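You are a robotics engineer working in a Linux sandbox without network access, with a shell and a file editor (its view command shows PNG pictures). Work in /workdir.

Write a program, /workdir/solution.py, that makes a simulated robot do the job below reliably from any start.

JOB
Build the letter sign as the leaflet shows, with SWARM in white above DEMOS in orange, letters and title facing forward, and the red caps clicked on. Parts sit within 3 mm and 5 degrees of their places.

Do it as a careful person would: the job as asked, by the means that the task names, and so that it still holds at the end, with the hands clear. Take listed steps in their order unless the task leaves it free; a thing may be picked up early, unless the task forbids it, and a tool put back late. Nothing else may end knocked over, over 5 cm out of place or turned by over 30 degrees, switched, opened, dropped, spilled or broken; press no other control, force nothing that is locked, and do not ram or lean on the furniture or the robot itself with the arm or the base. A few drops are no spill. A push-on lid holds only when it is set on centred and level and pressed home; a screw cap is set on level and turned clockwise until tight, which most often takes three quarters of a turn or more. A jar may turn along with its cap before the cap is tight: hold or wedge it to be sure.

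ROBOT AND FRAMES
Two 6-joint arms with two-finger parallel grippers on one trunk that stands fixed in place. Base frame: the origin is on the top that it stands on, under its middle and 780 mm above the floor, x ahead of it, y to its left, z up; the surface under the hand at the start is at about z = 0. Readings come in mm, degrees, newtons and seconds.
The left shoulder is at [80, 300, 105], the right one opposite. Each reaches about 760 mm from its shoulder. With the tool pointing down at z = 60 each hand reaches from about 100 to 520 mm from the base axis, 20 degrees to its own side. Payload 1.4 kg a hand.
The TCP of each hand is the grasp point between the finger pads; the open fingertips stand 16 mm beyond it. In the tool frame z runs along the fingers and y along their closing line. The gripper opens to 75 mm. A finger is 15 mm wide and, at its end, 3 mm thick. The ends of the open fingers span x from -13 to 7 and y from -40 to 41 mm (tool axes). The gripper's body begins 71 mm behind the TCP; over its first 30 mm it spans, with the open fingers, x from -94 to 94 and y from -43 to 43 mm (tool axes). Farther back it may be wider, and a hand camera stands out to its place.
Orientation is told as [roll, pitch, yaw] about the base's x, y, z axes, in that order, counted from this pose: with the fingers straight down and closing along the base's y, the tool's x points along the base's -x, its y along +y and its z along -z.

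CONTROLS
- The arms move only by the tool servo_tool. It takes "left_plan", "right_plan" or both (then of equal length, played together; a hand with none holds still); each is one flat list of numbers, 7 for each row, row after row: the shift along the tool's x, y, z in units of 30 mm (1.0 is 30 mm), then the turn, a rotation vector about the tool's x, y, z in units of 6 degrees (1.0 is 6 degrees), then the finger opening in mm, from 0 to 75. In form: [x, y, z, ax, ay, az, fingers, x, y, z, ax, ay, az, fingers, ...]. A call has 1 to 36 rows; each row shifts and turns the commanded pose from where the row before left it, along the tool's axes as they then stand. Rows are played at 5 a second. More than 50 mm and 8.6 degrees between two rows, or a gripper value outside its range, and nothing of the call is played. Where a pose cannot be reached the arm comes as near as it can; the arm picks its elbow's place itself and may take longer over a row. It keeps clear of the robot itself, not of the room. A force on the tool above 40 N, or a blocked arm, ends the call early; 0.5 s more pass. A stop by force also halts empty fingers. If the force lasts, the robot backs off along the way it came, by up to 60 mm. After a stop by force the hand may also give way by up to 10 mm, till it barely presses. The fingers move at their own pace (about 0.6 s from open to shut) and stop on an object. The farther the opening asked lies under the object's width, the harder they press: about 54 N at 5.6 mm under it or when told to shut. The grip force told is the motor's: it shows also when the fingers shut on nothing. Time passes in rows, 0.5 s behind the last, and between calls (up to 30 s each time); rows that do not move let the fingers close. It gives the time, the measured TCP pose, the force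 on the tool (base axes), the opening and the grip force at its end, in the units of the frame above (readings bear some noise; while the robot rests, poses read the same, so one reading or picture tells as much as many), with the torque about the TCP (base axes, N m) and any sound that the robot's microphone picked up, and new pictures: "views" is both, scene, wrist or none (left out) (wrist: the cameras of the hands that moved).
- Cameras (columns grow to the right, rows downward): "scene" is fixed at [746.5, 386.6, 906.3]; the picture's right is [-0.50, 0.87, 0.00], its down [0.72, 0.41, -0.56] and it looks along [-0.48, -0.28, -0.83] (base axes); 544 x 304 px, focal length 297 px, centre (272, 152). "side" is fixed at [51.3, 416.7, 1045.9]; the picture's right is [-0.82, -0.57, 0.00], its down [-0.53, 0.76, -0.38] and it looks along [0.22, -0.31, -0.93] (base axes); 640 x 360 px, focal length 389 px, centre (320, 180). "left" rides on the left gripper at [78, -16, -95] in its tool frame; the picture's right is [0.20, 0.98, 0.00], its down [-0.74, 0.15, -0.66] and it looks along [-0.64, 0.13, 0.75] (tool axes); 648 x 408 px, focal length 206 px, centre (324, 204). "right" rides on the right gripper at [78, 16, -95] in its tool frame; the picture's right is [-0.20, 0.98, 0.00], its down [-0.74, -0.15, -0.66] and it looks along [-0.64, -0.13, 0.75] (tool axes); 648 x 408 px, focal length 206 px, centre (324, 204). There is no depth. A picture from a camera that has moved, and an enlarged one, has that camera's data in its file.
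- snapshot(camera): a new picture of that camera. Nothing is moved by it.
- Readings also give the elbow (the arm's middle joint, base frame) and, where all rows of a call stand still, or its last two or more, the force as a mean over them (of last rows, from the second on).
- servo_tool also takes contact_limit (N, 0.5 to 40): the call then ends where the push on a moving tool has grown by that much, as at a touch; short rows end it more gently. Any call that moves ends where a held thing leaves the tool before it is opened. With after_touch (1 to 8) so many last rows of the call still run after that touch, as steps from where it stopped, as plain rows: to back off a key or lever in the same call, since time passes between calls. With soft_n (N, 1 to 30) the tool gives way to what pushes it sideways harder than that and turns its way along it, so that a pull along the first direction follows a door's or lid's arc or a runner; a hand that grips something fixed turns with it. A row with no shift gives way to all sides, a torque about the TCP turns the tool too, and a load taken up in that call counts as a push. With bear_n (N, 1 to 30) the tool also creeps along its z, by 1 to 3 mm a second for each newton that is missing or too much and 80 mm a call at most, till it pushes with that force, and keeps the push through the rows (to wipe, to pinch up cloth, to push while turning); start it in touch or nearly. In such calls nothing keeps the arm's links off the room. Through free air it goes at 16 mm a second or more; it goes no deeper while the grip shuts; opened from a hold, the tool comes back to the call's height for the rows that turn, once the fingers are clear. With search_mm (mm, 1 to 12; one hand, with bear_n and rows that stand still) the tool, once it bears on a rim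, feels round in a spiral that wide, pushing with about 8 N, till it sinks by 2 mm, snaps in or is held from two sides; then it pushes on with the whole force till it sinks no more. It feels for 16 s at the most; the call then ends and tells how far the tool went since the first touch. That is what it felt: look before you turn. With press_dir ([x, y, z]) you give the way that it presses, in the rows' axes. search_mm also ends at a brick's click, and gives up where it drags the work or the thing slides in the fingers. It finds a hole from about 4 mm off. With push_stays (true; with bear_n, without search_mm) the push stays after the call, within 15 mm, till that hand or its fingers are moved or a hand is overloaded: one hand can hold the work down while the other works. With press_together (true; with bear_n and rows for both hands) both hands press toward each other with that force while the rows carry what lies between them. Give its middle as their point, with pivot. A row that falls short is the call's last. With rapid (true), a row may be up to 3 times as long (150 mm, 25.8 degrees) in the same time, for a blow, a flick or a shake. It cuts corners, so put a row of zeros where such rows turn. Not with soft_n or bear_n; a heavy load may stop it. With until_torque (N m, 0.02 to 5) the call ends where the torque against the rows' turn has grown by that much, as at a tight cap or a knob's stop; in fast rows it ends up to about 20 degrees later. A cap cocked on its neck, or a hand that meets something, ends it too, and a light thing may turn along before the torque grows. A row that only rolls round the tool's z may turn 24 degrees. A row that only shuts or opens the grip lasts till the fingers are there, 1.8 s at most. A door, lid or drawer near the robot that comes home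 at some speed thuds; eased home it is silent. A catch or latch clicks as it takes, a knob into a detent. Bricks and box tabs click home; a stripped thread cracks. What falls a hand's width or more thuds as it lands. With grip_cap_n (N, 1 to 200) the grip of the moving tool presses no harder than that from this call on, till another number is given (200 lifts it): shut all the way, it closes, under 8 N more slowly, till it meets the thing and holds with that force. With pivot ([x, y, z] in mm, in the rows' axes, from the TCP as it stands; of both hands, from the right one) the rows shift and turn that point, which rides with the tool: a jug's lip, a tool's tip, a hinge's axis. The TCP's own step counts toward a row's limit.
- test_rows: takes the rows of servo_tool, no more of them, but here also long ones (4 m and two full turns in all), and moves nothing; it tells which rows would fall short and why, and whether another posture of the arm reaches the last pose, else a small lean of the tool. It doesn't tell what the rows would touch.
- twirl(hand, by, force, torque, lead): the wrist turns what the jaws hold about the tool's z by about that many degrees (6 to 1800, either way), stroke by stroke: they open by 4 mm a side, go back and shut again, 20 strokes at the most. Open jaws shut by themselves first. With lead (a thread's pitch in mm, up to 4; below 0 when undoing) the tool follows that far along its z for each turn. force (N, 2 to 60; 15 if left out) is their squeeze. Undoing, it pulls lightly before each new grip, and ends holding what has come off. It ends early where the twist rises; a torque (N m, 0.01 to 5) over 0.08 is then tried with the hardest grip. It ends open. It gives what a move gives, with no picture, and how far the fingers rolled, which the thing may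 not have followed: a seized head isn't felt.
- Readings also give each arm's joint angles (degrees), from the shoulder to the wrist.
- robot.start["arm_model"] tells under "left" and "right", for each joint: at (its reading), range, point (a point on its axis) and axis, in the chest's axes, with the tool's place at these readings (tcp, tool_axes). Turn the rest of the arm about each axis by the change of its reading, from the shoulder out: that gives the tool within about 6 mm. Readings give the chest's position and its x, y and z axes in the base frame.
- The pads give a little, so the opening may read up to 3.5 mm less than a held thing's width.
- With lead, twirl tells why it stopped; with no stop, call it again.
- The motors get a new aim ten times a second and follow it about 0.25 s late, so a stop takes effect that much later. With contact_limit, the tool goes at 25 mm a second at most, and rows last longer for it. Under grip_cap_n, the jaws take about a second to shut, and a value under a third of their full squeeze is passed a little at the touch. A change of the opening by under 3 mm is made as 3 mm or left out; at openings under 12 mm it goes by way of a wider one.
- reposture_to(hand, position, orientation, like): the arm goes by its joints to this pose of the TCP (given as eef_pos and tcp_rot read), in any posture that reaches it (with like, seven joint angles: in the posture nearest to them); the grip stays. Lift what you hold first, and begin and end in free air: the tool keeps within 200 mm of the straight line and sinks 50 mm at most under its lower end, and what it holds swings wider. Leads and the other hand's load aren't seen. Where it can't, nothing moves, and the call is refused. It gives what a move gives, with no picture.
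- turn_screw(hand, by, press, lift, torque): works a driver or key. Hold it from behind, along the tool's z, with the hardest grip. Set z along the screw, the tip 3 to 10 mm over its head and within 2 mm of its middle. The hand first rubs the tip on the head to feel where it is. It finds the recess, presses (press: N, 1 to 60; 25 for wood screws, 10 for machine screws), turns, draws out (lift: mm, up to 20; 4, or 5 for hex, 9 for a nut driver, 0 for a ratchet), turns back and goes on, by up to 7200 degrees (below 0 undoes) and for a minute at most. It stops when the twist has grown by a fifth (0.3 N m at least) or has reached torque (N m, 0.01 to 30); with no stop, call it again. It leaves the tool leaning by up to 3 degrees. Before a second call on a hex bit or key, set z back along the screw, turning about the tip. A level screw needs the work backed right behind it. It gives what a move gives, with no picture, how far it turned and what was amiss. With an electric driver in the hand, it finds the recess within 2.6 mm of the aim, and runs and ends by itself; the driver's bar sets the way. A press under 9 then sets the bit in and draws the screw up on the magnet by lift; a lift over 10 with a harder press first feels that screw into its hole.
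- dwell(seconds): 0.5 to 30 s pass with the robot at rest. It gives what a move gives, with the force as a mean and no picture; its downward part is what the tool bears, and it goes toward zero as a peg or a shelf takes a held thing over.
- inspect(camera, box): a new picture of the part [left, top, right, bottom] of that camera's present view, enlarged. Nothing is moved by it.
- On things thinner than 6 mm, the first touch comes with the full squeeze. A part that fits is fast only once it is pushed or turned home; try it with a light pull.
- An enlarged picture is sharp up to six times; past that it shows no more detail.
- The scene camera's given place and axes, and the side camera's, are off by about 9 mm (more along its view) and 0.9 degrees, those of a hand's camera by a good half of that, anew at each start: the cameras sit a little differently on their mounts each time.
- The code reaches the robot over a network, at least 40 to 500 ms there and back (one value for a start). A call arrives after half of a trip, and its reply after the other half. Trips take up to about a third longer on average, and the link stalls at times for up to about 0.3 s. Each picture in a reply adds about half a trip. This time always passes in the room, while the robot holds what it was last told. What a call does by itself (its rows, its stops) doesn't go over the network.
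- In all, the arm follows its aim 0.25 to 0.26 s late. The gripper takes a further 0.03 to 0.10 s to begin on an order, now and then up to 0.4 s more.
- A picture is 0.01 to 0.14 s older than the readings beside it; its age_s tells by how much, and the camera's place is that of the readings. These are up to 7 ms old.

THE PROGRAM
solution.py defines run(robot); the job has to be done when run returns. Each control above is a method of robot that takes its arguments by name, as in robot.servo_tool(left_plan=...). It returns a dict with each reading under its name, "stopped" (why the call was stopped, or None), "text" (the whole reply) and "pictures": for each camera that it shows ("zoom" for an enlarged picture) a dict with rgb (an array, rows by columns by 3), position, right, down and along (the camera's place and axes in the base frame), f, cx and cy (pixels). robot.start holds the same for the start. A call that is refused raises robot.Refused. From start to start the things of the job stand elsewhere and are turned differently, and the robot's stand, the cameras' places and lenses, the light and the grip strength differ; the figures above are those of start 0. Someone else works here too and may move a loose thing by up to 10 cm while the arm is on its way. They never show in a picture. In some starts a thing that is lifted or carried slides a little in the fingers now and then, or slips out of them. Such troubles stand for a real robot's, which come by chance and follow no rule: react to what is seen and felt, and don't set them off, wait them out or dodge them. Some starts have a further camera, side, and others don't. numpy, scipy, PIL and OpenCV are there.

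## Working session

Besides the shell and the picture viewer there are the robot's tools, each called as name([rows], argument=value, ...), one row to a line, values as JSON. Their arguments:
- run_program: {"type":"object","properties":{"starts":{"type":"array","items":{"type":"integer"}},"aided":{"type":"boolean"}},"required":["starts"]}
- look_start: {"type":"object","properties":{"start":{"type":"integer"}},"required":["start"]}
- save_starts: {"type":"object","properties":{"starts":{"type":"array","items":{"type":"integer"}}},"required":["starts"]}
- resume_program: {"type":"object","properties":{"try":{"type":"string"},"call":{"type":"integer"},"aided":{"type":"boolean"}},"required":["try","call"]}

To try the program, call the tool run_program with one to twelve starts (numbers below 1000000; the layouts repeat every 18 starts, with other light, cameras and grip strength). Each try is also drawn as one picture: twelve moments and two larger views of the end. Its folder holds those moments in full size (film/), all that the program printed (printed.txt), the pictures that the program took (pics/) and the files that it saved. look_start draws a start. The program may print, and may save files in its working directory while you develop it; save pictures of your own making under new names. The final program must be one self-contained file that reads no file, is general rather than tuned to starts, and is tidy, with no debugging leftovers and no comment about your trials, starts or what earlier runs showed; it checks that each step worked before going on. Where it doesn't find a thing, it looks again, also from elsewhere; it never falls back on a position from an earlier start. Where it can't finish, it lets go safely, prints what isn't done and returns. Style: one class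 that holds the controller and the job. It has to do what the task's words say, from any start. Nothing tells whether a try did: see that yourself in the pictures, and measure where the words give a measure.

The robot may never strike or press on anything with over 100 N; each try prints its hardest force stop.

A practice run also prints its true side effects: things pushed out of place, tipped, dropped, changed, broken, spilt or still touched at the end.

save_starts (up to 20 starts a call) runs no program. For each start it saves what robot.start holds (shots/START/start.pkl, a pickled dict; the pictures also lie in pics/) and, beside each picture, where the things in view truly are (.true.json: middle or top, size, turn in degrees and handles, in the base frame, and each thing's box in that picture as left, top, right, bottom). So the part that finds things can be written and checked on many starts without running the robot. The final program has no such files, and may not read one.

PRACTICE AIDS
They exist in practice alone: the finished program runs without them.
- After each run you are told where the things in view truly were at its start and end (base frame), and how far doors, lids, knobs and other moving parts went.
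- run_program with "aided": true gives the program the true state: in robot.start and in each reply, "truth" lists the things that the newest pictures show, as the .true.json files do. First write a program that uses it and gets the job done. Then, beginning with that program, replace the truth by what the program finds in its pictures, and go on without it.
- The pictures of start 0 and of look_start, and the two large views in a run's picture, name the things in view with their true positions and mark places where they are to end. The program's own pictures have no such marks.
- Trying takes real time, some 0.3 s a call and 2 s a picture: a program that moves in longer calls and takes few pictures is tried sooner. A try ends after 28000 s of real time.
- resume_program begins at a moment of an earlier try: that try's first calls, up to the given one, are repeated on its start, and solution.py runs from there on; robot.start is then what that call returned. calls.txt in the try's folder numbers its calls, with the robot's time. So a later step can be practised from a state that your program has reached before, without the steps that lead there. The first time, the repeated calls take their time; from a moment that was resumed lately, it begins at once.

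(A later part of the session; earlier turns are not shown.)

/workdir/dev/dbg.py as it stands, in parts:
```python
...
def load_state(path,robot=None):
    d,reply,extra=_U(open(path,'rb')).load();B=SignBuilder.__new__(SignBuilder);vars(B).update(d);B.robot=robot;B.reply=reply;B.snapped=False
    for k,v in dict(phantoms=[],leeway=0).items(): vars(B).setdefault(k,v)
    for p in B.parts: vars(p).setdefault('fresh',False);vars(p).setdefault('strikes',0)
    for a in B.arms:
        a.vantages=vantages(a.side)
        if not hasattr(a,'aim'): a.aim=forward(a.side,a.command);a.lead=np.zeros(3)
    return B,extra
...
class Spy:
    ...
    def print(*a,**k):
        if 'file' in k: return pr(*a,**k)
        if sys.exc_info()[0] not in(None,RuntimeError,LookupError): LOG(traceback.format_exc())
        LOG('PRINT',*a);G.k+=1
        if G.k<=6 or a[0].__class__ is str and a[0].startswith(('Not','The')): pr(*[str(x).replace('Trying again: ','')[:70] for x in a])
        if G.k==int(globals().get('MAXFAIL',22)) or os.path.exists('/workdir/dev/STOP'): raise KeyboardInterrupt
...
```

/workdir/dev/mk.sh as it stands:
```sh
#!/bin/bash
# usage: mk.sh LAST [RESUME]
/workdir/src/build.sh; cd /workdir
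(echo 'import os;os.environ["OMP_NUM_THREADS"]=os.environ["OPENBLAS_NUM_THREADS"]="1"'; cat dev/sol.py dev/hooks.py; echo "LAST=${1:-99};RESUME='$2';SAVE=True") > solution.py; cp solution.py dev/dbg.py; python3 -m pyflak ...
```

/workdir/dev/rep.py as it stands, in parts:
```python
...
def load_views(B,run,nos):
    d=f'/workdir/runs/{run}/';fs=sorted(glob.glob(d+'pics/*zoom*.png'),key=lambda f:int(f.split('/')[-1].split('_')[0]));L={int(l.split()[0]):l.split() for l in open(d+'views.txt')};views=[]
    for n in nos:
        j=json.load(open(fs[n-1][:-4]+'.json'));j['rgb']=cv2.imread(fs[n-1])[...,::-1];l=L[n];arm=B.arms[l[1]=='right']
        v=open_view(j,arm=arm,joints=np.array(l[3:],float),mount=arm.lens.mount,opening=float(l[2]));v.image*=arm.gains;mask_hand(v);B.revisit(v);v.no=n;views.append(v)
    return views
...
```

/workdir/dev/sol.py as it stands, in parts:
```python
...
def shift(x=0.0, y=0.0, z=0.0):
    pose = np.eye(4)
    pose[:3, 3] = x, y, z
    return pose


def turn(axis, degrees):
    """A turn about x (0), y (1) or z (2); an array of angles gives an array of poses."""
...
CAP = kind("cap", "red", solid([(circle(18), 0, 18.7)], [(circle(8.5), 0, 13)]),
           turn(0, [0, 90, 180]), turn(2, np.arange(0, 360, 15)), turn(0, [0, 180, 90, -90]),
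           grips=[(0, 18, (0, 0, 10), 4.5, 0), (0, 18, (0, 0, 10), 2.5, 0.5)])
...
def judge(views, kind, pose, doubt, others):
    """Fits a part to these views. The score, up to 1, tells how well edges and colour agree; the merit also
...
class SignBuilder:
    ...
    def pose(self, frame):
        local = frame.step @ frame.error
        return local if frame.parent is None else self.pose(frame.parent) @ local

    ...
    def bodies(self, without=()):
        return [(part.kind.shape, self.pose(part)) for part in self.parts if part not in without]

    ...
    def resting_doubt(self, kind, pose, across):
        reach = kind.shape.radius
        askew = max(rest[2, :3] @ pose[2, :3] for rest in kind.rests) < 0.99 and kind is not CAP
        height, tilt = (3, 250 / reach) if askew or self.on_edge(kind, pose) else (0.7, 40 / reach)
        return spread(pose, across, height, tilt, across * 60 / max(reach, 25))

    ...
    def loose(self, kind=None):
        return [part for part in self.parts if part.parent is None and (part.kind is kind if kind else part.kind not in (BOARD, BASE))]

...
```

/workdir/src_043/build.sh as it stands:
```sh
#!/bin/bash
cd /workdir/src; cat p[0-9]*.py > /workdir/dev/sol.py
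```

```bash
cd /workdir; cat src/p2*.py; cat src/p4*.py
```

```text
# ---------------------------------------------------------------- the parts

GRAIN = 0.4
SKIM = cv2.getStructuringElement(cv2.MORPH_ELLIPSE, (5, 5))
CHANCE = np.random.default_rng(0)
ON_EDGE = turn(0, 90)[:3, :3]


def rectangle(width, depth, x=0.0, y=0.0):
    return np.array([[-width, -depth], [width, -depth], [width, depth], [-width, depth]]) / 2 + [x, y]


def circle(diameter, x=0.0, y=0.0):
    angle = np.arange(24) * np.pi / 12
    return np.c_[np.cos(angle), np.sin(angle)] * diameter / 2 + [x, y]


def mirrored(half):
    return half + [(-x, y) for x, y in half[::-1] if x]


def prism_edges(outline, low, high, outward):
    """Points on a prism's edges: place, direction, and the normals of the two faces that meet there."""
    sides = np.c_[np.roll(outline, -1, 0) - outline, np.zeros(len(outline))]
    along, up = unit(sides), np.array([0, 0, 1.0])
    normals = np.cross(along, up) * outward * np.sign(np.cross(np.c_[outline, sides[:, 2]], sides)[:, 2].sum())
    rims, corners = [], []
    for i, corner in enumerate(outline):
        length = np.linalg.norm(sides[i])
        count = max(1, round(length / (2 + length / 60)))
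        for part, level in itertools.product((np.arange(count) + 0.5) / count, (low, high)):
            rims.append([np.r_[corner, level] + part * sides[i], along[i], normals[i], up])
        count = max(1, round((high - low) / 2))
        for part in (np.arange(count) + 0.5) / count:
            corners.append([np.r_[corner, low + part * (high - low)], up, normals[i], normals[i - 1]])
    return np.array(rims), np.array(corners)


def solid(filled, cut=(), axes=np.eye(3)):
    """A shape from prisms (outline, low, high) along the last of the axes: its edges and its bulk."""
    prisms = [(np.array(outline, float), low, high, i < len(filled))
              for i, (outline, low, high) in enumerate([*filled, *cut])]
    ends = np.vstack([np.c_[outline, np.full(len(outline), level)] for outline, *levels, _ in prisms for level in levels])
    box = np.array([ends.min(0), ends.max(0)])
    size = np.ceil((box[1] - box[0] + 4) / GRAIN).astype(int)[1::-1]
    floor, roof = np.full(size, 1e3, "f4"), np.full(size, -1e3, "f4")
    for outline, low, high, fills in prisms:
        corners = np.round(((outline - box[0, :2] + 2) / GRAIN - 0.5) * 16).astype("i4")
        area = cv2.fillPoly(np.zeros(size, "u1"), [corners], 1, shift=4) > 0
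        if fills:
            floor[area], roof[area] = np.minimum(floor[area], low), np.maximum(roof[area], high)
        else:
            from_above, from_below = area & (high >= roof), area & (low <= floor)
            roof[from_above], floor[from_below] = low, high
    shape = Record(axes=axes, box=box, floor=cv2.dilate(floor, SKIM) + 0.3, roof=cv2.erode(roof, SKIM) - 0.3)
    rims, corners = map(np.concatenate, zip(*[prism_edges(*prism[:3], 1 if prism[3] else -1) for prism in prisms]))
    (above, above_out), (below, below_out) = [
        [inside(shape, rims[:, 0] + [0, 0, up] + out * rims[:, 2]) for out in (-1.2, 1.2)] for up in (1, -1)]
    roofed, floored = above & above_out, below & below_out
    rims[roofed | (above & ~below), 3] *= -1
    edges = np.concatenate([rims, corners])
    keep = ~inside(shape, edges[:, 0]) & ~np.r_[roofed & floored, np.zeros(len(corners), bool)]
    shape.hollow = np.r_[roofed | floored, np.zeros(len(corners), bool)][keep]
    shape.points, shape.tangents, *shape.normals = np.swapaxes(edges[keep] @ axes.T, 0, 1)
    shape.round = (shape.normals[0] * shape.normals[1]).sum(1) > 0.85
    bulk = lattice(*[np.linspace(low + 2, high - 2, round((high - low) / 5) + 1) for low, high in box.T])
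    deep = np.all([inside(shape, bulk + off) for off in lattice([-1, 1], [-1, 1], [0])], 0)
    shape.core = CHANCE.permutation(bulk[deep]) @ axes.T
    shape.middle = axes @ box.mean(0)
    shape.size = abs(axes @ (box[1] - box[0]))
    shape.radius = np.linalg.norm(shape.size) / 2
    spans = [np.array([[*outline.min(0), low], [*outline.max(0), high]]) for outline, low, high, fills in prisms if fills]
    shape.boxes = [(shift(*axes @ span.mean(0)), abs(axes @ (span[1] - span[0])) / 2) for span in spans]
    shape.corners = shape.middle + lattice(*[[-0.5, 0.5]] * 3) * shape.size
    shape.outlooks = np.full((9 ** 3, 40), -1)
    return shape


def inside(shape, points):
    """Whether points, told along the prisms' axes, lie in the shape's bulk."""
    cell = ((points[..., :2] - shape.box[0, :2] + 2) / GRAIN).astype(int)
    at = cell[..., 1].clip(0, shape.floor.shape[0] - 1), cell[..., 0].clip(0, shape.floor.shape[1] - 1)
    return (points[..., 2] > shape.floor[at]) & (points[..., 2] < shape.roof[at])


def hides(shape, points, eye):
    """Whether the shape stands between the eye and each point (both in the shape's frame)."""
    points = points @ shape.axes
    rays = eye @ shape.axes - points + 1e-9
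    walls = (shape.box[:, None] - points) / rays
    enter, leave = walls.min(0).max(1).clip(0), walls.max(0).min(1).clip(None, 1)
    hidden = leave > enter
    if not hidden.any():
        return hidden
    steps = enter[hidden, None] + (leave - enter)[hidden, None] * np.linspace(0.08, 1, 20) ** 1.6
    hidden[hidden] = inside(shape, points[hidden, None] + steps[..., None] * rays[hidden, None]).any(1)
    return hidden


def edges_toward(shape, eye):
    """The numbers of the edge points that show from a place in the shape's frame."""
    rays = unit(eye - shape.points)
    first, second = ((rays * normals).sum(1) for normals in shape.normals)
    lit = np.where(shape.hollow, np.minimum(first, second), np.maximum(first, second)) > 0.03
    chosen = np.flatnonzero(np.where(shape.round, first * second < 0, lit))
    return chosen[~hides(shape, shape.points[chosen], eye)]


GLYPHS = {
    "S": [[(-17.4, 24.3), (-6.1, 25.1), (-4.9, 21.9), (-1.3, 20.5), (4.2, 20.9), (6, 24), (3.6, 26.9), (-8, 30.7),
           (-13.3, 33.6), (-16.3, 40.1), (-15.1, 45.7), (-9.8, 50.6), (-0.6, 52.2), (9, 50.9), (14.6, 46.3),
           (16.4, 40.6), (5.7, 39.9), (4.6, 42.8), (1.1, 44.3), (-4, 43.9), (-5.6, 41.6), (-4.1, 39.2), (8.3, 35),
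           (15.4, 30), (17.6, 23.4), (15.6, 17.7), (9.2, 13.1), (0, 11.8), (-8.6, 12.8), (-15, 17.3)]],
    "W": [mirrored([(0, 36), (5.4, 12), (16.5, 12), (24.9, 52), (14.1, 52), (10.5, 30), (5.3, 52)])],
    "A": [mirrored([(6.7, 19), (9.1, 12), (20.9, 12), (6.7, 51.8)]), mirrored([(4.3, 28), (0, 42)])],
    "R": [[(-18.6, 52), (2, 52), (7.9, 51.6), (13, 49.2), (16.1, 45.1), (16.8, 40.3), (15.6, 36), (12.3, 32.2),
           (8.4, 30.5), (18.7, 12), (5, 12), (-4.1, 28.4), (-6.7, 28.4), (-6.7, 12), (-18.6, 12)],
          [(-6.7, 44.4), (0.6, 44.4), (3.5, 43.4), (5, 40.6), (4, 37.4), (0.6, 35.7), (-6.7, 35.7)]],
    "M": [mirrored([(0, 29.4), (5.3, 51.9), (20.7, 51.9), (20.7, 12), (10.7, 12), (10.7, 40.2), (4.2, 12)])],
    "D": [[(-18, 52), (-0.6, 52), (4.4, 51.5), (9.9, 49.4), (14.4, 45.3), (17.4, 39.3), (18.2, 32), (17.4, 24.8),
           (14.5, 19), (9.8, 14.9), (4.6, 12.6), (-1, 12), (-18, 12)],
          [(-6.3, 43.3), (-2.1, 43.3), (1.6, 42.3), (4.6, 39.2), (6.2, 32.2), (4.8, 25.6), (1.8, 22), (-2.1, 20.9),
           (-6.3, 20.9)]],
    "E": [[(-16.4, 52), (15.7, 52), (15.7, 43.7), (-4.7, 43.7), (-4.7, 36.7), (13.7, 36.7), (13.7, 28.3),
           (-4.7, 28.3), (-4.7, 20.9), (16.4, 20.9), (16.4, 12), (-16.4, 12)]],
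    "O": [mirrored([(0, 52.3), (6.8, 51.7), (12.2, 49.5), (16.6, 45.4), (19.4, 39.2), (20.1, 32.3), (19.4, 25.4),
                    (16.7, 19.2), (12.4, 15.1), (7, 12.6), (0, 11.9)]),
          mirrored([(0, 43.5), (3.6, 42.4), (6.8, 39), (8.2, 32.4), (6.9, 25.8), (3.8, 22), (0, 20.9)])],
}
PITCH, PIN_X = 58.0, 161.0
UPRIGHT = np.eye(4)[None]
HALF_TURNS = turn(2, [0, 180])
FLIPS = np.array([np.eye(4), turn(2, 180), turn(0, 180), turn(1, 180)])
FINGER_GAP, RELEASE_GAP = 5, 3


def grasps_of(shape, grips):
    """The tool's poses on a part, leaning all ways about the closing line. A grip: the axis that the fingers
    close along, the width there, the middle of the place to hold, how far the tips reach past it, its cost."""
    poses, facts = [], []
    for (axis, width, middle, reach, cost), flip in itertools.product(grips, (0, 180)):
        leans = turn(1, np.arange(-180, 180, 6)) @ shift(z=reach - FINGER[0, 0])
        poses += list(shift(*middle) @ turn(2, flip + 90 * (1 - axis)) @ DOWN @ leans)
        facts += [(width, cost)] * len(leans)
    poses, (widths, costs) = np.reshape(poses, (-1, 4, 4)), np.reshape(facts, (-1, 2)).T
    free = clearances(carry(poses, skin_at(widths + 2 * FINGER_GAP)), shape.boxes).min(1) > 3 if grips else []
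    return Record(poses=poses[free], widths=widths[free], costs=costs[free])


def kind(name, colour, shape, rests=UPRIGHT, alike=UPRIGHT, twins=UPRIGHT, grips=(), face=2, weight=0.1):
    """A kind of part. rests: how it can lie, the common ways first; alike: turns that leave it the same;
    twins: moves about its middle that leave it much alike; face: the axis along which one tells them apart."""
    settled = [np.eye(4)]
    for rest in rests[1:]:
        x, y, _ = carry(rest, shape.middle)
        settled.append(shift(-x, -y, -carry(rest, shape.points)[:, 2].min()) @ rest)
    return Record(name=name, colour=colour, shape=shape, rests=settled, alike=alike, face=face, weight=weight,
                  twins=shift(*shape.middle) @ twins @ shift(*-shape.middle), grasps=grasps_of(shape, grips))


def letter(glyph, colour):
    outer, *holes = GLYPHS[glyph]
    shape = solid([(rectangle(50, 10.5, 0, 6.75), -12, 12), (outer, -10.9, 10.9)],
                  [(hole, -12, 12) for hole in holes], ON_EDGE)
    return kind(f"{colour} {glyph}", colour, shape, [np.eye(4), *turn(0, [-88.6, 88.6]), *turn(1, [98, -98])],
                HALF_TURNS if glyph in "AMOW" else UPRIGHT, FLIPS, face=1, weight=0.25,
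                grips=[(1, 21.8, (0, 0, 42), 14, 0), (1, 21.8, (0, 0, 42), 8, 0.3), (1, 21.8, (0, 0, 46), 8, 0.7),
                       (0, 50, (0, 0, 8), 0.5, 1.8)])


BOARD = kind("board", "wood", solid([(rectangle(808, 277), 0, BOARD_TOP)]))
BASE = kind("base", "grey", solid(
    [(rectangle(360, 125), 0.5, 16)] + [(circle(8, x, -18), 16, 43) for x in (-PIN_X, PIN_X)],
    [(rectangle(25.2, 25.2, x, 38), 6, 16) for x in (-PIN_X, PIN_X)] + [(rectangle(59.2, 15.2, 0, -50.2), 6, 16)]),
    twins=HALF_TURNS)
RAIL = kind("rail", "blue", solid(
    [(rectangle(350, 38), 0.55, 15.75)],
    [(rectangle(51.2, 25.2, i * PITCH), 8, 16) for i in range(-2, 3)] + [(circle(9.2, x), 0, 16) for x in (-PIN_X, PIN_X)]),
    alike=HALF_TURNS, twins=np.array([shift(i * PITCH) for i in (0, -1, 1)]), weight=1.2,
    grips=[(1, 38, (x, 0, 10), 5.5, abs(x) / 25) for x in (0, -20, 20, -45, 45)] + [(1, 38, (0, 0, 10), 3, 0.5)])
TITLE = kind("title", "grey", solid([(rectangle(58, 14), 1, 28), (rectangle(54, 0.4, 0, -7), 13, 26)]),
             [np.eye(4), *turn(0, [-90, 90]), turn(1, 90)], twins=FLIPS, face=1,
             grips=[(1, 14, (0, 0, 21), 7, 0), (0, 58, (0, 0, 18), 2, 1), (0, 58, (0, 0, 11), 1, 1.5), (0, 58, (0, 0, 21), -1.5, 2)])
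RISER = kind("riser", "grey", solid([(rectangle(24, 24), 1.5, 70), (circle(8), 70, 97)]),
             turn(0, [0, 90]), turn(2, np.arange(0, 360, 90)), weight=0.4, grips=[(0, 24, (0, 0, 53), 5, 0), (0, 24, (0, 0, 27), 5, 2)])
CAP = kind("cap", "red", solid([(circle(18), 0, 18.7)], [(circle(8.5), 0, 13)]),
           turn(0, [0, 90, 180]), turn(2, np.arange(0, 360, 15)), turn(0, [0, 180, 90, -90]),
           grips=[(0, 18, (0, 0, 10), 4.5, 0), (0, 18, (0, 0, 10), 2.5, 0.5)])
TITLE_PRINT = lattice([0.0], np.arange(17, 23), np.arange(-24, 25))[:, [2, 0, 1]].reshape(6, -1, 3) - [0, 7, 0]
UPPER_WORD = [letter(glyph, "white") for glyph in "SWARM"]
LOWER_WORD = [letter(glyph, "orange") for glyph in "DEMOS"]
LETTERS = UPPER_WORD + LOWER_WORD
KIT = [BASE, TITLE, RISER, RISER, RAIL, RAIL, *[CAP] * 4, *LETTERS]


def sign_seats():
    """The places of the parts in the leaflet's order, each on the part of another seat. depth: how far the part
    goes in; releases: (height, forward tilt, cost) at which it may be let go where the hand lacks room."""
    seats = []

    def add(name, kind, on, place, depth, releases=(), pins=()):
        seats.append(Record(name=name, kind=kind, on=on, pose=shift(*place), depth=depth,
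                            releases=[(0, 0, 0), *releases], pins=pins, part=None))
        return seats[-1]

    ends = (("left", -PIN_X), ("right", PIN_X))
    base = add("base", BASE, None, (0, 0, 0), 0)
    add("title", TITLE, base, (0, -50.2, 6), 10)
    risers = [add(f"{end} riser", RISER, base, (x, 38, 6), 10) for end, x in ends]
    upper = add("upper rail", RAIL, base, (0, 38, 76), 28, pins=risers)
    lower = add("lower rail", RAIL, base, (0, -18, 16), 28, [(17, 4, 1), (21, 5, 1.5)])
    for riser, (end, x) in zip(risers, ends):
        add(f"lower {end} cap", CAP, base, (x, -18, 32), 12)
        add(f"upper {end} cap", CAP, riser, (0, 0, 86), 12)
    for word, rail in ((UPPER_WORD, upper), (LOWER_WORD, lower)):
        for i, kind in enumerate(word):
            add(kind.name, kind, rail, ((i - 2) * PITCH, 0, 8), 8, [(2, 3, 0.7)])
    return seats

# ---------------------------------------------------------------- colours and searching

def likeness(rgb, colour):
    """How well picture values suit a colour, from 0 to 1."""
    red, green, blue = np.moveaxis(np.log(rgb + 10), -1, 0)
    warm, rosy = red - blue, red - green
    vivid = ramp(rosy - 0.22 * warm, 0.08, 0.2) * ramp(warm, 0.2, 0.5)
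    if colour == "blue":
        return ramp(warm, -0.2, -0.45)
    if colour == "red":
        return vivid * ramp(rosy - 0.66 * warm, -0.08, 0.08)
    if colour == "orange":
        return vivid * ramp(rosy - 0.7 * warm, 0.1, -0.1)
    if colour == "wood":
        return ramp(warm, 0.08, 0.2) * ramp(red, np.log(70), np.log(130)) * (1 - vivid)
    plain = (1 - vivid) * ramp(warm, -0.7, -0.4)
    if colour == "white":
        return plain * ramp(blue, np.log(70), np.log(170))
    return plain * ramp(warm, 0.3, 0.12) * (1 - 0.25 * ramp(blue, np.log(170), np.log(240)))


def white_balance(views):
    """The gains that make the table's cloth grey."""
    values = np.log(np.concatenate([view.image[view.mask == 0][::20] for view in views]) + 10)
    tints = values - values[:, 1:2]
    dull = (values[:, 1] > np.log(50)) & (abs(tints).max(1) < 0.3)
    warm = tints[dull, 0] - tints[dull, 2]
    return np.exp(-np.median(tints[dull][warm < np.percentile(warm, 70)], 0)).astype("f4")


def ground_grid(step):
    return lattice(np.arange(100, 520, step), np.arange(-500, 700, step), [0.0]).reshape(len(range(100, 520, step)), -1, 3)


def ground_map(view, points, colour):
    """A view's colour on a level grid, and how much it counts there."""
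    local = carry(inverse(view.pose), points)
    spots = pixels(view, local)
    weight = (sample(view.mask, spots) == 0) * ramp(local[..., 2], 20, 40)
    distance = np.linalg.norm(local, axis=-1)
    weight *= ramp((view.pose[2, 3] - points[..., 2]) / distance, 0.3, 0.8) * (250 / distance).clip(0, 1)
    return likeness(sample(view.image, spots), colour), weight.astype("f4")


def mean_map(views, points, colour):
    values, weights = np.swapaxes([ground_map(view, points, colour) for view in views], 0, 1)
    return (values * weights).sum(0) / (weights.sum(0) + 0.05)


COLOURS = ("blue", "red", "orange", "white", "grey", "wood")
TILE = 30.0
TILE_PLACES = lattice(*[np.arange(-12.5, 15, 5)] * 2, [0.0])


def evidence(view):
    """Half-size maps for and against an edge in each of eight directions, and for and against each colour."""
    if view.maps is None:
        across, down = (cv2.Sobel(view.image, -1, *order, scale=1 / 8) for order in ((1, 0), (0, 1)))
        level = cv2.blur(view.image.max(2), (5, 5)) + 25
        double = (across ** 2 - down ** 2).sum(2), 2 * (across * down).sum(2)
        power = np.hypot(*double) + 1e-6
        strength = power / (power + (0.04 * level) ** 2)
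        edges = np.array([cv2.dilate(strength * ramp((double[0] * np.cos(angle) + double[1] * np.sin(angle)) / power,
                                                     0.55, 0.9), np.ones((5, 5))) for angle in np.arange(8, dtype="f4") * np.pi / 4])
        edges = np.array([cv2.blur(edge, (3, 3))[::2, ::2] for edge in edges])
        colours = np.array([likeness(view.image[::2, ::2], colour) for colour in COLOURS])
        maps = np.concatenate([edges - 0.4 * edges.mean(0) - 0.25, colours - 0.5]) * (view.mask[::2, ::2] == 0)
        view.maps = (maps * 100).astype("i1")
    return view.maps


def outlooks(shape, eyes):
    """For each eye, a fixed number of the shape's edge points that show from about its direction."""
    cells = (unit(eyes - shape.middle) * 4).round()
    keys = ((cells + 4) @ [81, 9, 1]).astype(int)
    for i in np.flatnonzero(shape.outlooks[keys, 0] < 0):
        if shape.outlooks[keys[i], 0] < 0:
            chosen = edges_toward(shape, shape.middle + unit(cells[i] + 0.1) * (250 + shape.radius))
            shape.outlooks[keys[i]] = CHANCE.choice(chosen, 40, replace=len(chosen) < 40)
    return shape.outlooks[keys]


def votes(view, kind, poses):
    """What a view says for each of these poses, shifted to each place of a tile."""
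    shape, maps = kind.shape, evidence(view)
    local = inverse(view.pose) @ poses
    chosen = outlooks(shape, inverse(local)[:, :3, 3])
    points = carry(local, shape.points[chosen])
    along = pixels(view, carry(local, shape.points[chosen] + shape.tangents[chosen])) - pixels(view, points)
    layers = np.round(np.arctan2(along[..., 0], -along[..., 1]) * 8 / np.pi).astype("i4") % 8
    core = carry(local, shape.core[:12])
    layers = np.c_[layers, np.full(core.shape[:2], 8 + COLOURS.index(kind.colour), "i4")]
    points, places = np.concatenate([points, core], 1).astype("f4"), (TILE_PLACES @ view.pose[:3, :3]).astype("f4")
    x, y, z = (points[:, None, :, i] + places[:, i, None] for i in range(3))
    scale = np.float32(view.focus / 2) / np.maximum(z, 1)
    column = (x * scale + np.float32(view.centre[0] / 2 + 0.5)).clip(0, maps.shape[2] - 1).astype("i4")
    row = (y * scale + np.float32(view.centre[1] / 2 + 0.5)).clip(0, maps.shape[1] - 1).astype("i4")
    return maps.take((layers[:, None] * maps.shape[1] + row) * maps.shape[2] + column).mean(2, "f4") / 100


def best_views(views, points, count, others=()):
    """The views that show these points most fully and largest, each with its worth."""
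    worth = [in_sight(view, points, others).mean() ** 2
             * min(2, view.focus / np.linalg.norm(points.mean(0) - view.pose[:3, 3])) for view in views]
    return [(views[i], worth[i]) for i in np.argsort(worth)[::-1][:count] if worth[i] > 0.3 * max(max(worth), 0.1)]


def legibility(view, pose, others):
    """How clearly a view shows print where a title at this pose has it: below 0 for a blank face, 0 if hidden."""
    points = carry(pose, TITLE_PRINT)
    shown = in_sight(view, points.reshape(-1, 3), others).reshape(points.shape[:2])[:, 1:-1]
    if unit(points.mean((0, 1)) - view.pose[:3, 3]) @ pose[:3, 1] < 0.2 or shown.mean() < 0.3:
        return 0
    grey = np.log(sample(view.image, pixels(view, carry(inverse(view.pose), points))).sum(2) + 20)
    return (ramp(np.percentile(abs(grey[:, 2:] - grey[:, :-2])[shown], 65), 0.1, 0.25) - 0.4) * shown.mean()


def judge(views, kind, pose, doubt, others):
    """Fits a part to these views. The score, up to 1, tells how well edges and colour agree; the merit also
    grows with the length of the edges that agree, and falls with that of those that don't."""
    sights = [seen for seen in (sight(view, kind.shape, pose, others, 200) for view in views) if seen]
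    if not sights:
        return Record(kind=kind, pose=pose, score=0, merit=-np.inf)
    found = fit(sights, pose, doubt)
    core, support = carry(found.pose, kind.shape.core[:30]), np.concatenate(found.support)
    colour = np.concatenate([likeness(sample(view.image, pixels(view, carry(inverse(view.pose), core))), kind.colour)
                             [in_sight(view, core, others)] for view in views] + [[0]])
    printed = sum(legibility(view, found.pose, others) for view in views) if kind is TITLE else 0
    return Record(kind=kind, pose=found.pose, score=support.mean() * (0.4 + 0.6 * ramp(colour.mean(), 0.1, 0.6)),
                  merit=(support - 0.4).sum() + 200 * printed)


def vantages(side):
    """Postures to look from."""
    joints = CHANCE.uniform([-110, -40, -55, -80, -55, -110], [110, 50, 65, -8, 55, 110], (60000, 6))
    tools = forward(side, joints)
    x, z, inward = tools[:, 0, 3], tools[:, 2, 3], joints[:, 0] * JOINT_SIGN[side][0]
    near = (x > np.where(inward < 0, 40, 130)) & (x < 470) & (z > 80) & (z < 290)
    return joints[near & (inward < 70) & (tools[:, 2, 2] < -0.6) & (body_gap(joints) > 12)][:8000]


def view_worth(lens, cameras, points, faces):
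    """How well each camera pose shows each point and the face there, and from which of six sides."""
    local = carry(inverse(cameras).astype("f4"), points).astype("f4")
    covered = cv2.dilate(lens.mask, np.ones((45, 45))) > 0
    spots = pixels(lens, local).clip(0, np.array(covered.shape[::-1]) - 1).astype("i4")
    rays = (cameras[:, None, :3, 3] - points).astype("f4")
    distance = np.linalg.norm(rays, axis=2)
    worth = (lens.focus ** 2 / (local[..., 2].clip(1) * distance)).clip(0, 1) * ramp(local[..., 2], 60, 100)
    worth *= ~covered[spots[..., 1], spots[..., 0]] * ramp(rays[..., 2] / distance, 0.37, 0.6) * ramp(rays[..., 2] / distance, 1.05, 0.93)
    if faces is not None:
        worth *= ramp(abs((rays * faces).sum(2)) / distance, 0.2, 0.65)
    return worth, np.round(np.arctan2(rays[..., 1], rays[..., 0]) * 3 / np.pi).astype("i1") % 6
```

View /workdir/v/a.png

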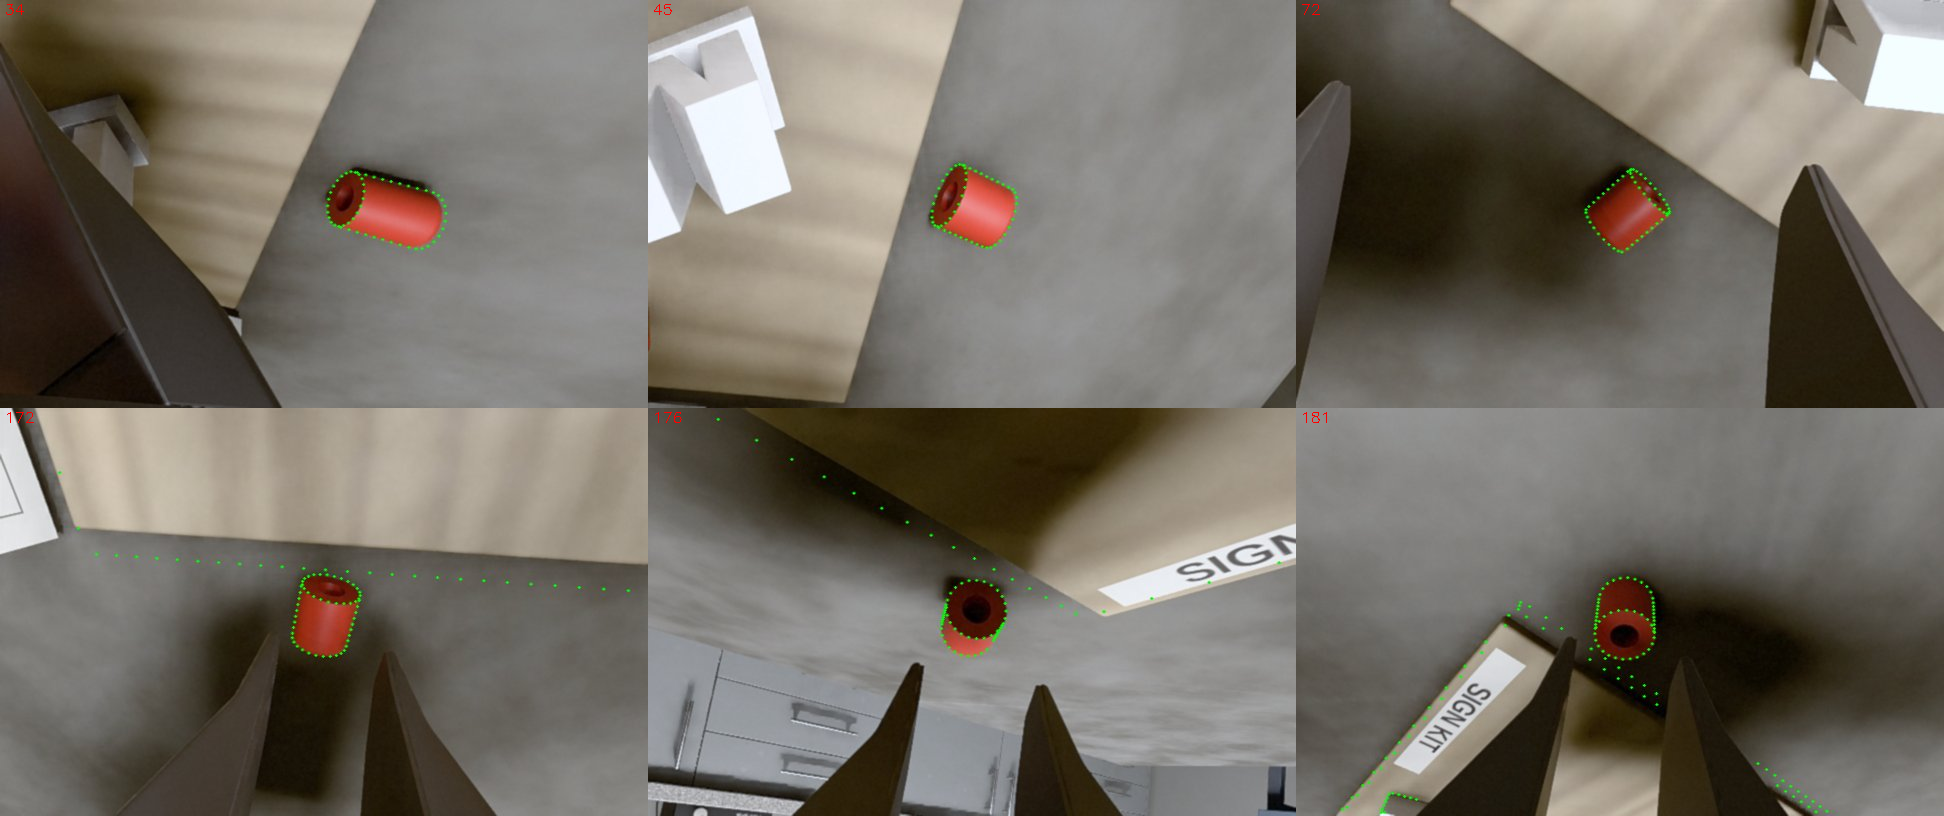

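```bash
cd /workdir; cat shots/9/pics/000_scene.true.json | head -c 3000; echo; ls runs/044_start99/pics | sed -n 1,5p; ls runs/044_start99/pics | wc -l; cat dev/rep.py; cat dev/q8.py
```

```text
{"time_s": 0.0, "things": [{"name": "sign base", "centre": [208.0, 73.0, 26.0], "size": [360.0, 125.0, 44.0], "yaw": 98.0, "tilt": 4, "foot_top_z": [-1.0, 53.0], "box": [157, 167, 314, 264]}, {"name": "title block", "centre": [385.0, -256.0, 20.0], "size": [58.0, 14.0, 28.0], "yaw": -8.0, "tilt": 0, "foot_top_z": [6.0, 34.0], "box": [390, 224, 413, 249]}, {"name": "letter rail", "centre": [394.0, 82.0, 14.0], "size": [350.0, 38.0, 16.0], "yaw": -90.0, "tilt": 0, "foot_top_z": [6.0, 22.0], "box": [231, 142, 344, 209]}, {"name": "letter rail", "centre": [463.0, 82.0, 14.0], "size": [350.0, 38.0, 16.0], "yaw": -90.0, "tilt": 0, "foot_top_z": [6.0, 22.0], "box": [249, 133, 360, 195]}, {"name": "square riser", "centre": [457.0, -168.0, 55.0], "size": [24.0, 24.0, 98.0], "yaw": -90.0, "tilt": 0, "foot_top_z": [6.0, 104.0]}, {"name": "square riser", "centre": [457.0, -243.0, 55.0], "size": [24.0, 24.0, 98.0], "yaw": -90.0, "tilt": 0, "foot_top_z": [6.0, 104.0], "box": [403, 192, 424, 226]}, {"name": "sign letter s", "centre": [262.0, -247.0, 32.0], "size": [50.0, 24.0, 52.0], "yaw": 64.0, "tilt": 0, "foot_top_z": [6.0, 58.0]}, {"name": "sign letter w", "centre": [254.0, 298.0, 32.0], "size": [50.0, 24.0, 52.0], "yaw": -155.0, "tilt": 0, "foot_top_z": [6.0, 58.0], "box": [177, 143, 195, 170]}, {"name": "sign letter a", "centre": [333.0, 34.0, 32.0], "size": [50.0, 24.0, 52.0], "yaw": -121.0, "tilt": 0, "foot_top_z": [6.0, 58.0], "box": [273, 174, 289, 201]}, {"name": "sign letter r", "centre": [251.0, 353.0, 32.0], "size": [50.0, 24.0, 52.0], "yaw": 14.0, "tilt": 0, "foot_top_z": [6.0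, 58.0], "box": [164, 139, 180, 162]}, {"name": "sign letter m", "centre": [402.0, 412.0, 32.0], "size": [50.0, 24.0, 52.0], "yaw": -61.0, "tilt": 0, "foot_top_z": [6.0, 58.0], "box": [193, 112, 212, 132]}, {"name": "sign letter d", "centre": [317.0, 327.0, 32.0], "size": [50.0, 24.0, 52.0], "yaw": -90.0, "tilt": 0, "foot_top_z": [6.0, 58.0], "box": [190, 132, 208, 156]}, {"name": "sign letter e", "centre": [214.0, -215.0, 32.0], "size": [50.0, 24.0, 52.0], "yaw": 88.0, "tilt": 0, "foot_top_z": [6.0, 58.0], "box": [323, 253, 341, 278]}, {"name": "sign letter m", "centre": [344.0, 145.0, 32.0], "size": [50.0, 24.0, 52.0], "yaw": 78.0, "tilt": 0, "foot_top_z": [6.0, 58.0], "box": [242, 152, 261, 179]}, {"name": "sign letter o", "centre": [359.0, -151.0, 32.0], "size": [50.0, 24.0, 52.0], "yaw": -42.0, "tilt": 0, "foot_top_z": [6.0, 58.0], "box": [339, 203, 359, 228]}, {"name": "sign letter s", "centre": [382.0, 327.0, 32.0], "size": [50.0, 24.0, 52.0], "yaw": -90.0, "tilt": 0, "foot_top_z": [6.0, 58.0], "box": [207, 125, 225, 146]}]}
000_left.json
000_left.png
000_right.json
000_right.png
000_scene.json
788
from dbg import *
import dbg,json,glob
class Fake:
    Refused=KeyError
    def __init__(s,start): s.start=start
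def load_views(B,run,nos):
    d=f'/workdir/runs/{run}/';fs=sorted(glob.glob(d+'pics/*zoom*.png'),key=lambda f:int(f.split('/')[-1].split('_')[0]));L={int(l.split()[0]):l.split() for l in open(d+'views.txt')};views=[]
    for n in nos:
        j=json.load(open(fs[n-1][:-4]+'.json'));j['rgb']=cv2.imread(fs[n-1])[...,::-1];l=L[n];arm=B.arms[l[1]=='right']
        v=open_view(j,arm=arm,joints=np.array(l[3:],float),mount=arm.lens.mount,opening=float(l[2]));v.image*=arm.gains;mask_hand(v);B.revisit(v);v.no=n;views.append(v)
    return views
def surveyed(run):
    s=int(run.split('start')[1]);import os
    B=SignBuilder(Fake(pickle.load(open(f'/workdir/shots/{s%18}/start.pkl','rb'))))
    n=sum(1 for l in open(f'/workdir/runs/{run}/log.txt').read().split('IDENT')[0].split('\n') if 'travel' in l and '-22   5 -22   0   0' not in l)
    views=load_views(B,run,range(1,n+1))
    for arm in B.arms:
        own=[v for v in views if v.arm is arm];arm.lens.mount,arm.gains=find_mount(own),white_balance(own)
        for v in own: v.mount,v.image=arm.lens.mount,v.image*arm.gains;mask_hand(v)
    B.half_width=590;B.find_large_parts(views);return B,views
def spy_judge():
    J=[];j0=dbg.judge
    def jj(*a):
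        J.append(j0(*a));return J[-1]
    dbg.judge=jj;return J
def show(J,n=6):
    print(' ',[f"{short(x.kind)} {x.score:.2f}/{x.merit:.0f}@{carry(x.pose,x.kind.shape.middle).round().astype(int)}t{tilt_of(x.pose):.0f}" for x in sorted(J,key=lambda x:-x.score)[:n]]);J.clear()
from rep import *
B,_=load_state('/workdir/runs/037_start56/state1.pkl')
views=load_views(B,'037_start56',[46,52,56])
pose=shift(427,455,6)@turn(2,-112)@CAP.rests[1]
print(carry(pose,CAP.shape.middle))
others=B.bodies([B.board])
for d in (1.5,2.5,3.5):
  for rep in range(2):
    J=[judge(views,CAP,t,B.resting_doubt(CAP,t,d),others) for t in B.cap_poses(pose)];print(d,end='');show(J,4)
```

```bash
cd /workdir/dev; cat > q8.py <<'E'
from rep import *
B,_=load_state('/workdir/runs/044_start99/state9.pkl')
cap=[p for p in B.loose(CAP)][0];pose=B.pose(cap)
others=B.bodies([B.board,cap])
for nos in ([34,45,72],[34],[45],[72],[172],[176],[177]):
    views=load_views(B,'044_start99',nos)
    if nos[0]>175: pose=shift(239,514,0)@turn(2,30)@CAP.rests[1]
    J=[judge(views,CAP,t,B.resting_doubt(CAP,t,1.5),others) for t in [pose,pose@CAP.twins[1]]]
    print(nos,[(round(j.merit),round(j.score,2)) for j in J])
views=load_views(B,'044_start99',[181]);pose=shift(239.7,515.8,0)
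J=[judge(views,CAP,t,B.resting_doubt(CAP,t,1.5),others) for t in [pose,pose@CAP.twins[1]]]
print([(round(j.merit),round(j.score,2)) for j in J])
E
./mk.sh 99; python3 q8.py; cat ../src/p3*.py
```

```text
[34, 45, 72] [(-8, np.float64(0.35)), (18, np.float64(0.48))]
[34] [(17, np.float64(0.72)), (19, np.float64(0.65))]
[45] [(20, np.float64(0.78)), (26, np.float64(0.74))]
[72] [(17, np.float64(0.71)), (23, np.float64(0.71))]
[172] [(21, np.float64(0.8)), (26, np.float64(0.74))]
[176] [(25, np.float64(0.87)), (35, np.float64(0.79))]
[177] [(26, np.float64(0.9)), (37, np.float64(0.81))]
[(18, np.float64(0.74)), (30, np.float64(0.75))]

# ---------------------------------------------------------------- pictures

# The edges of a finger that its hand's camera always sees, and those that it sees from the pad's side.
FINGER_BACK = [[(5.1, 2.6, 15.6), (6.2, 6.75, -12.5), (6.35, 20.85, -47.3)],
               [(5.1, 2.6, 15.6), (4.4, 0, 15.9)]]
FINGER_FAR = [[(4.4, 0, 15.9), (-6.3, 0.1, 16), (-17.8, 0, 2.1), (-29.9, 0.65, -12), (-51.2, 2, -38)]]
HAND_BEGINS = 0.417


def camera_pose(picture):
    left, _, right = np.linalg.svd(np.c_[picture["right"], picture["down"], picture["along"]])
    pose = shift(*picture["position"])
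    pose[:3, :3] = left @ right
    return pose


def open_view(picture, **facts):
    """A picture with its lens. Its pose in the room, its mount on the tool and its mask are set later."""
    return Record(image=cv2.GaussianBlur(picture["rgb"].astype("f4"), (0, 0), 0.7), focus=picture["f"],
                  centre=np.array([picture["cx"], picture["cy"]]) - 0.5, maps=None, **facts)


def pixels(view, points):
    """Where points of the camera's frame show in the picture."""
    return points[..., :2] / np.maximum(points[..., 2:], 1e-3) * view.focus + view.centre


def sample(image, spots):
    count = spots.size // 2
    rows = np.resize(spots.astype("f4", copy=False), (count // 512 + 1, 512, 2))
    found = cv2.remap(image, rows, None, cv2.INTER_LINEAR, borderMode=cv2.BORDER_REPLICATE)
    return found.reshape(-1, *image.shape[2:])[:count].reshape(spots.shape[:-1] + image.shape[2:])


def mask_hand(view):
    """Marks the pixels that the two fingers (1 and 2) and the rest of the hand (4) cover."""
    view.mask = np.zeros(view.image.shape[:2], "u1")
    for bit, sign in ((1, 1), (2, -1)):
        layer = np.zeros_like(view.mask)
        for piece in zip(FINGER, FINGER[1:]):
            corners = [(x, sign * (view.opening / 2 + y), z) for z, far, near, thick in piece
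                       for x in (far - 0.7, near + 0.7) for y in (-0.5, thick + 1)]
            outline = pixels(view, carry(inverse(view.mount), corners))
            cv2.fillConvexPoly(layer, cv2.convexHull(outline.round().astype("i4")), bit)
        view.mask |= cv2.dilate(layer, None)
    view.mask[max(0, int(view.centre[1] + HAND_BEGINS * view.focus)):] = 4
    view.mask[:3] = view.mask[-3:] = view.mask[:, :3] = view.mask[:, -3:] = 4


def in_sight(view, points, others=()):
    """Whether points of the room show in a view, past the hand and past others, given as (shape, pose)."""
    local = carry(inverse(view.pose), points)
    spot = pixels(view, local).round().clip(0, np.array(view.mask.shape[::-1]) - 1).astype(int)
    cover = view.mask[spot[:, 1], spot[:, 0]]
    across = carry(view.mount, local)[:, 1]
    shown = (local[:, 2] > 15) & (cover < 4)
    for bit, sign in ((1, 1), (2, -1)):
        before_pad = np.maximum(sign * across - 1.5, sign * view.mount[1, 3] + 1) < view.opening / 2
        shown &= before_pad | (cover & bit == 0)
    if others and shown.any():
        eye, middle = view.pose[:3, 3], points[shown].mean(0)
        toward = np.array([pose[:3, :3] @ shape.middle + pose[:3, 3] for shape, pose in others]) - eye
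        ray = middle - eye
        apart = np.linalg.norm(toward - (toward @ ray / (ray @ ray)).clip(0, 1)[:, None] * ray, axis=1)
        apart -= np.linalg.norm(points[shown] - middle, axis=1).max()
        for (shape, pose), distance in zip(others, apart):
            if distance < shape.radius:
                back = inverse(pose)
                shown[shown] = ~hides(shape, carry(back, points[shown]), carry(back, eye))
    return shown


def trace(view, points, tangents, reach):
    """Seeks edges across a model's edges (camera frame). Gives the normals, and the three best finds
    of each point: their distances along its normal from the picture's corner, and their strengths."""
    spots = pixels(view, points)
    along = unit(pixels(view, points + tangents / 2) - spots)
    normals = along[:, ::-1] * [-1, 1]
    steps = np.arange(-reach - 2, reach + 3)
    strips = sample(view.image, spots[None, :, None] + normals[:, None] * steps[:, None]
                    + np.multiply.outer([-1.5, 0, 1.5], along)[:, :, None])
    profile = strips.mean(0)
    slope = np.linalg.norm(profile[:, 2:] - profile[:, :-2], axis=2) / 2
    sideways = np.linalg.norm(strips[0] - strips[2], axis=2)[:, 2:-2] / 3
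    level = (profile[:, 4:] + profile[:, :-4]).max(2) / 2 + 25
    before, here, after = slope[:, :-2], slope[:, 1:-1], slope[:, 2:]
    strength = np.where((here >= before) & (here > after), (here - 1.5 * sideways).clip(0) / level, 0)
    offset = steps[2:-2] + (before - after) / np.minimum(before - 2 * here + after, -1e-6) / 2
    best = np.argsort(-strength, 1)[:, :3]
    found = (spots * normals).sum(1)[:, None] + np.take_along_axis(offset, best, 1)
    return normals, found, np.take_along_axis(strength, best, 1)


def misfit(view, pose, points, normals, found):
    """How far the finds lie from a frame's points (pixels), and how its twist moves these."""
    local = carry(inverse(view.pose) @ pose, points)
    slope = np.c_[normals, -(local[:, :2] * normals).sum(1) / local[:, 2]] * view.focus / local[:, 2:]
    slope = slope @ view.pose[:3, :3].T @ pose[:3, :3]
    return found - (pixels(view, local) * normals).sum(1)[:, None], np.c_[slope, np.cross(points, slope)]


def fit(sights, pose, doubt):
    """Fits a frame's pose to edges. sights: (view, points, tangents); doubt: the covariance of its twist.
    Gives the pose, what the pictures tell of the twist (information, pull) and how well they bear it out."""
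    prior, twist, width = np.linalg.inv(doubt), np.zeros(6), None
    root = np.linalg.cholesky(doubt)
    while True:
        traces = []
        for view, points, tangents in sights:
            local = inverse(view.pose) @ pose @ from_twist(twist)
            scale = view.focus / carry(local, points)[:, 2]
            if width is None:
                ahead = unit(np.cross(tangents, carry(inverse(local), np.zeros(3)) - points))
                wobble = np.linalg.norm(np.c_[ahead, np.cross(points, ahead)] @ root, axis=1)
                reach = 2.5 * np.percentile(wobble * scale, 80)
            else:
                reach = 2 * width * np.median(scale)
            finds = trace(view, carry(local, points), tangents @ local[:3, :3].T, int(min(reach, 45)) + 2)
            traces.append((view, points, scale, *finds))
        scale, strength = (np.concatenate([entry[i] for entry in traces]) for i in (2, 5))
        clear = strength ** 2 / (strength ** 2 + 0.03 ** 2)
        trust = clear * np.sqrt(strength.clip(0, 0.3) / 0.3 + 0.05)
        first = width is None
        width = np.median(wobble) * 0.6 if first else width / 2.5
        blur = np.hypot(0.55, scale * max(width, 0.25))[:, None]
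        for step in range(2):
            now = pose @ from_twist(twist)
            gaps, slopes = map(np.concatenate, zip(*[misfit(view, now, points, normals, found)
                                                     for view, points, _, normals, found, _ in traces]))
            if first and step == 0 and np.median(blur) > 1.2:
                draws = np.vstack([np.zeros(6), CHANCE.normal(size=(300, 6))]) @ root.T
                few = slice(None, None, len(gaps) // 150 + 1)
                left = (gaps[few] - (draws @ slopes[few].T)[..., None]) / blur[few]
                twist = draws[(trust[few] / (1 + left ** 2)).max(2).sum(1).argmax()]
                gaps = gaps - (slopes @ twist)[:, None]
            near = np.exp(-0.5 * (gaps / blur) ** 2)
            pick = np.arange(len(gaps)), (trust * near).argmax(1)
            weight = (trust * near)[pick] / blur[:, 0] ** 2 * scale.clip(0, 1) / 2
            information = slopes.T @ (slopes * weight[:, None])
            pull = slopes.T @ (weight * gaps[pick]) + information @ twist
            twist = np.linalg.solve(information + prior, pull)
        if width <= 0.25 and not first:
            ends = np.cumsum([len(points) for _, points, _ in sights])[:-1]
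            return Record(pose=pose @ from_twist(twist), twist=twist, information=information, pull=pull,
                          support=np.split((clear * near)[pick], ends))


def sight(view, shape, pose, others=(), most=400):
    """The edge points of a part that a view shows, or None if they are too few."""
    middle = carry(inverse(view.pose) @ pose, shape.middle)
    borders = np.array([-view.centre, view.image.shape[1::-1] - view.centre]) / view.focus
    if ((middle[:2] - borders * middle[2]) * [[-1], [1]] / np.hypot(1, borders)).max() > shape.radius:
        return None
    chosen = edges_toward(shape, carry(inverse(pose), view.pose[:3, 3]))
    chosen = chosen[in_sight(view, carry(pose, shape.points[chosen]), others)]
    if len(chosen) < 12:
        return None
    chosen = chosen[np.linspace(0, len(chosen) - 1, min(most, len(chosen))).astype(int)]
    return view, shape.points[chosen], shape.tangents[chosen]


def find_mount(views):
    """The camera's true pose on the tool, from the outlines of the open fingers in its views."""
    told = views[0].mount
    blend = Record(**vars(views[0]))
    blend.image = sum(np.sqrt(view.image * 255) for view in views) / len(views)
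    points, tangents = [], []
    for sign, line in itertools.product((1, -1), FINGER_BACK + FINGER_FAR):
        line = (np.array(line) + [0, blend.opening / 2, 0]) * [1, sign, 1]
        for start, end in zip(line, line[1:]):
            count = int(np.linalg.norm(end - start) / 1.2) + 1
            points += [start + (end - start) * (i + 0.5) / count for i in range(count)]
            tangents += [unit(end - start)] * count
    points, tangents = carry(inverse(told), points), np.array(tangents) @ told[:3, :3]
    keep = points[:, 1] < HAND_BEGINS * points[:, 2]
    points, tangents = points[keep], tangents[keep]
    normals = unit(pixels(blend, points + tangents) - pixels(blend, points))[:, ::-1] * [-1, 1]
    shifts = lattice(np.arange(-12, 13), np.arange(-12, 13), np.arange(-24, 25, 2))
    spots = pixels(blend, points[::2] + shifts[:, None])
    grey = blend.image.sum(2)
    step = abs(sample(grey, spots + normals[::2]) - sample(grey, spots - normals[::2]))
    best = shift(*shifts[step.clip(0, 60).mean(1).argmax()])
    blend.pose = np.eye(4)
    for size in (2, 1):
        best = fit([(blend, points, tangents)], best, doubts(size, 0.6)).pose
    return told @ inverse(best)
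```

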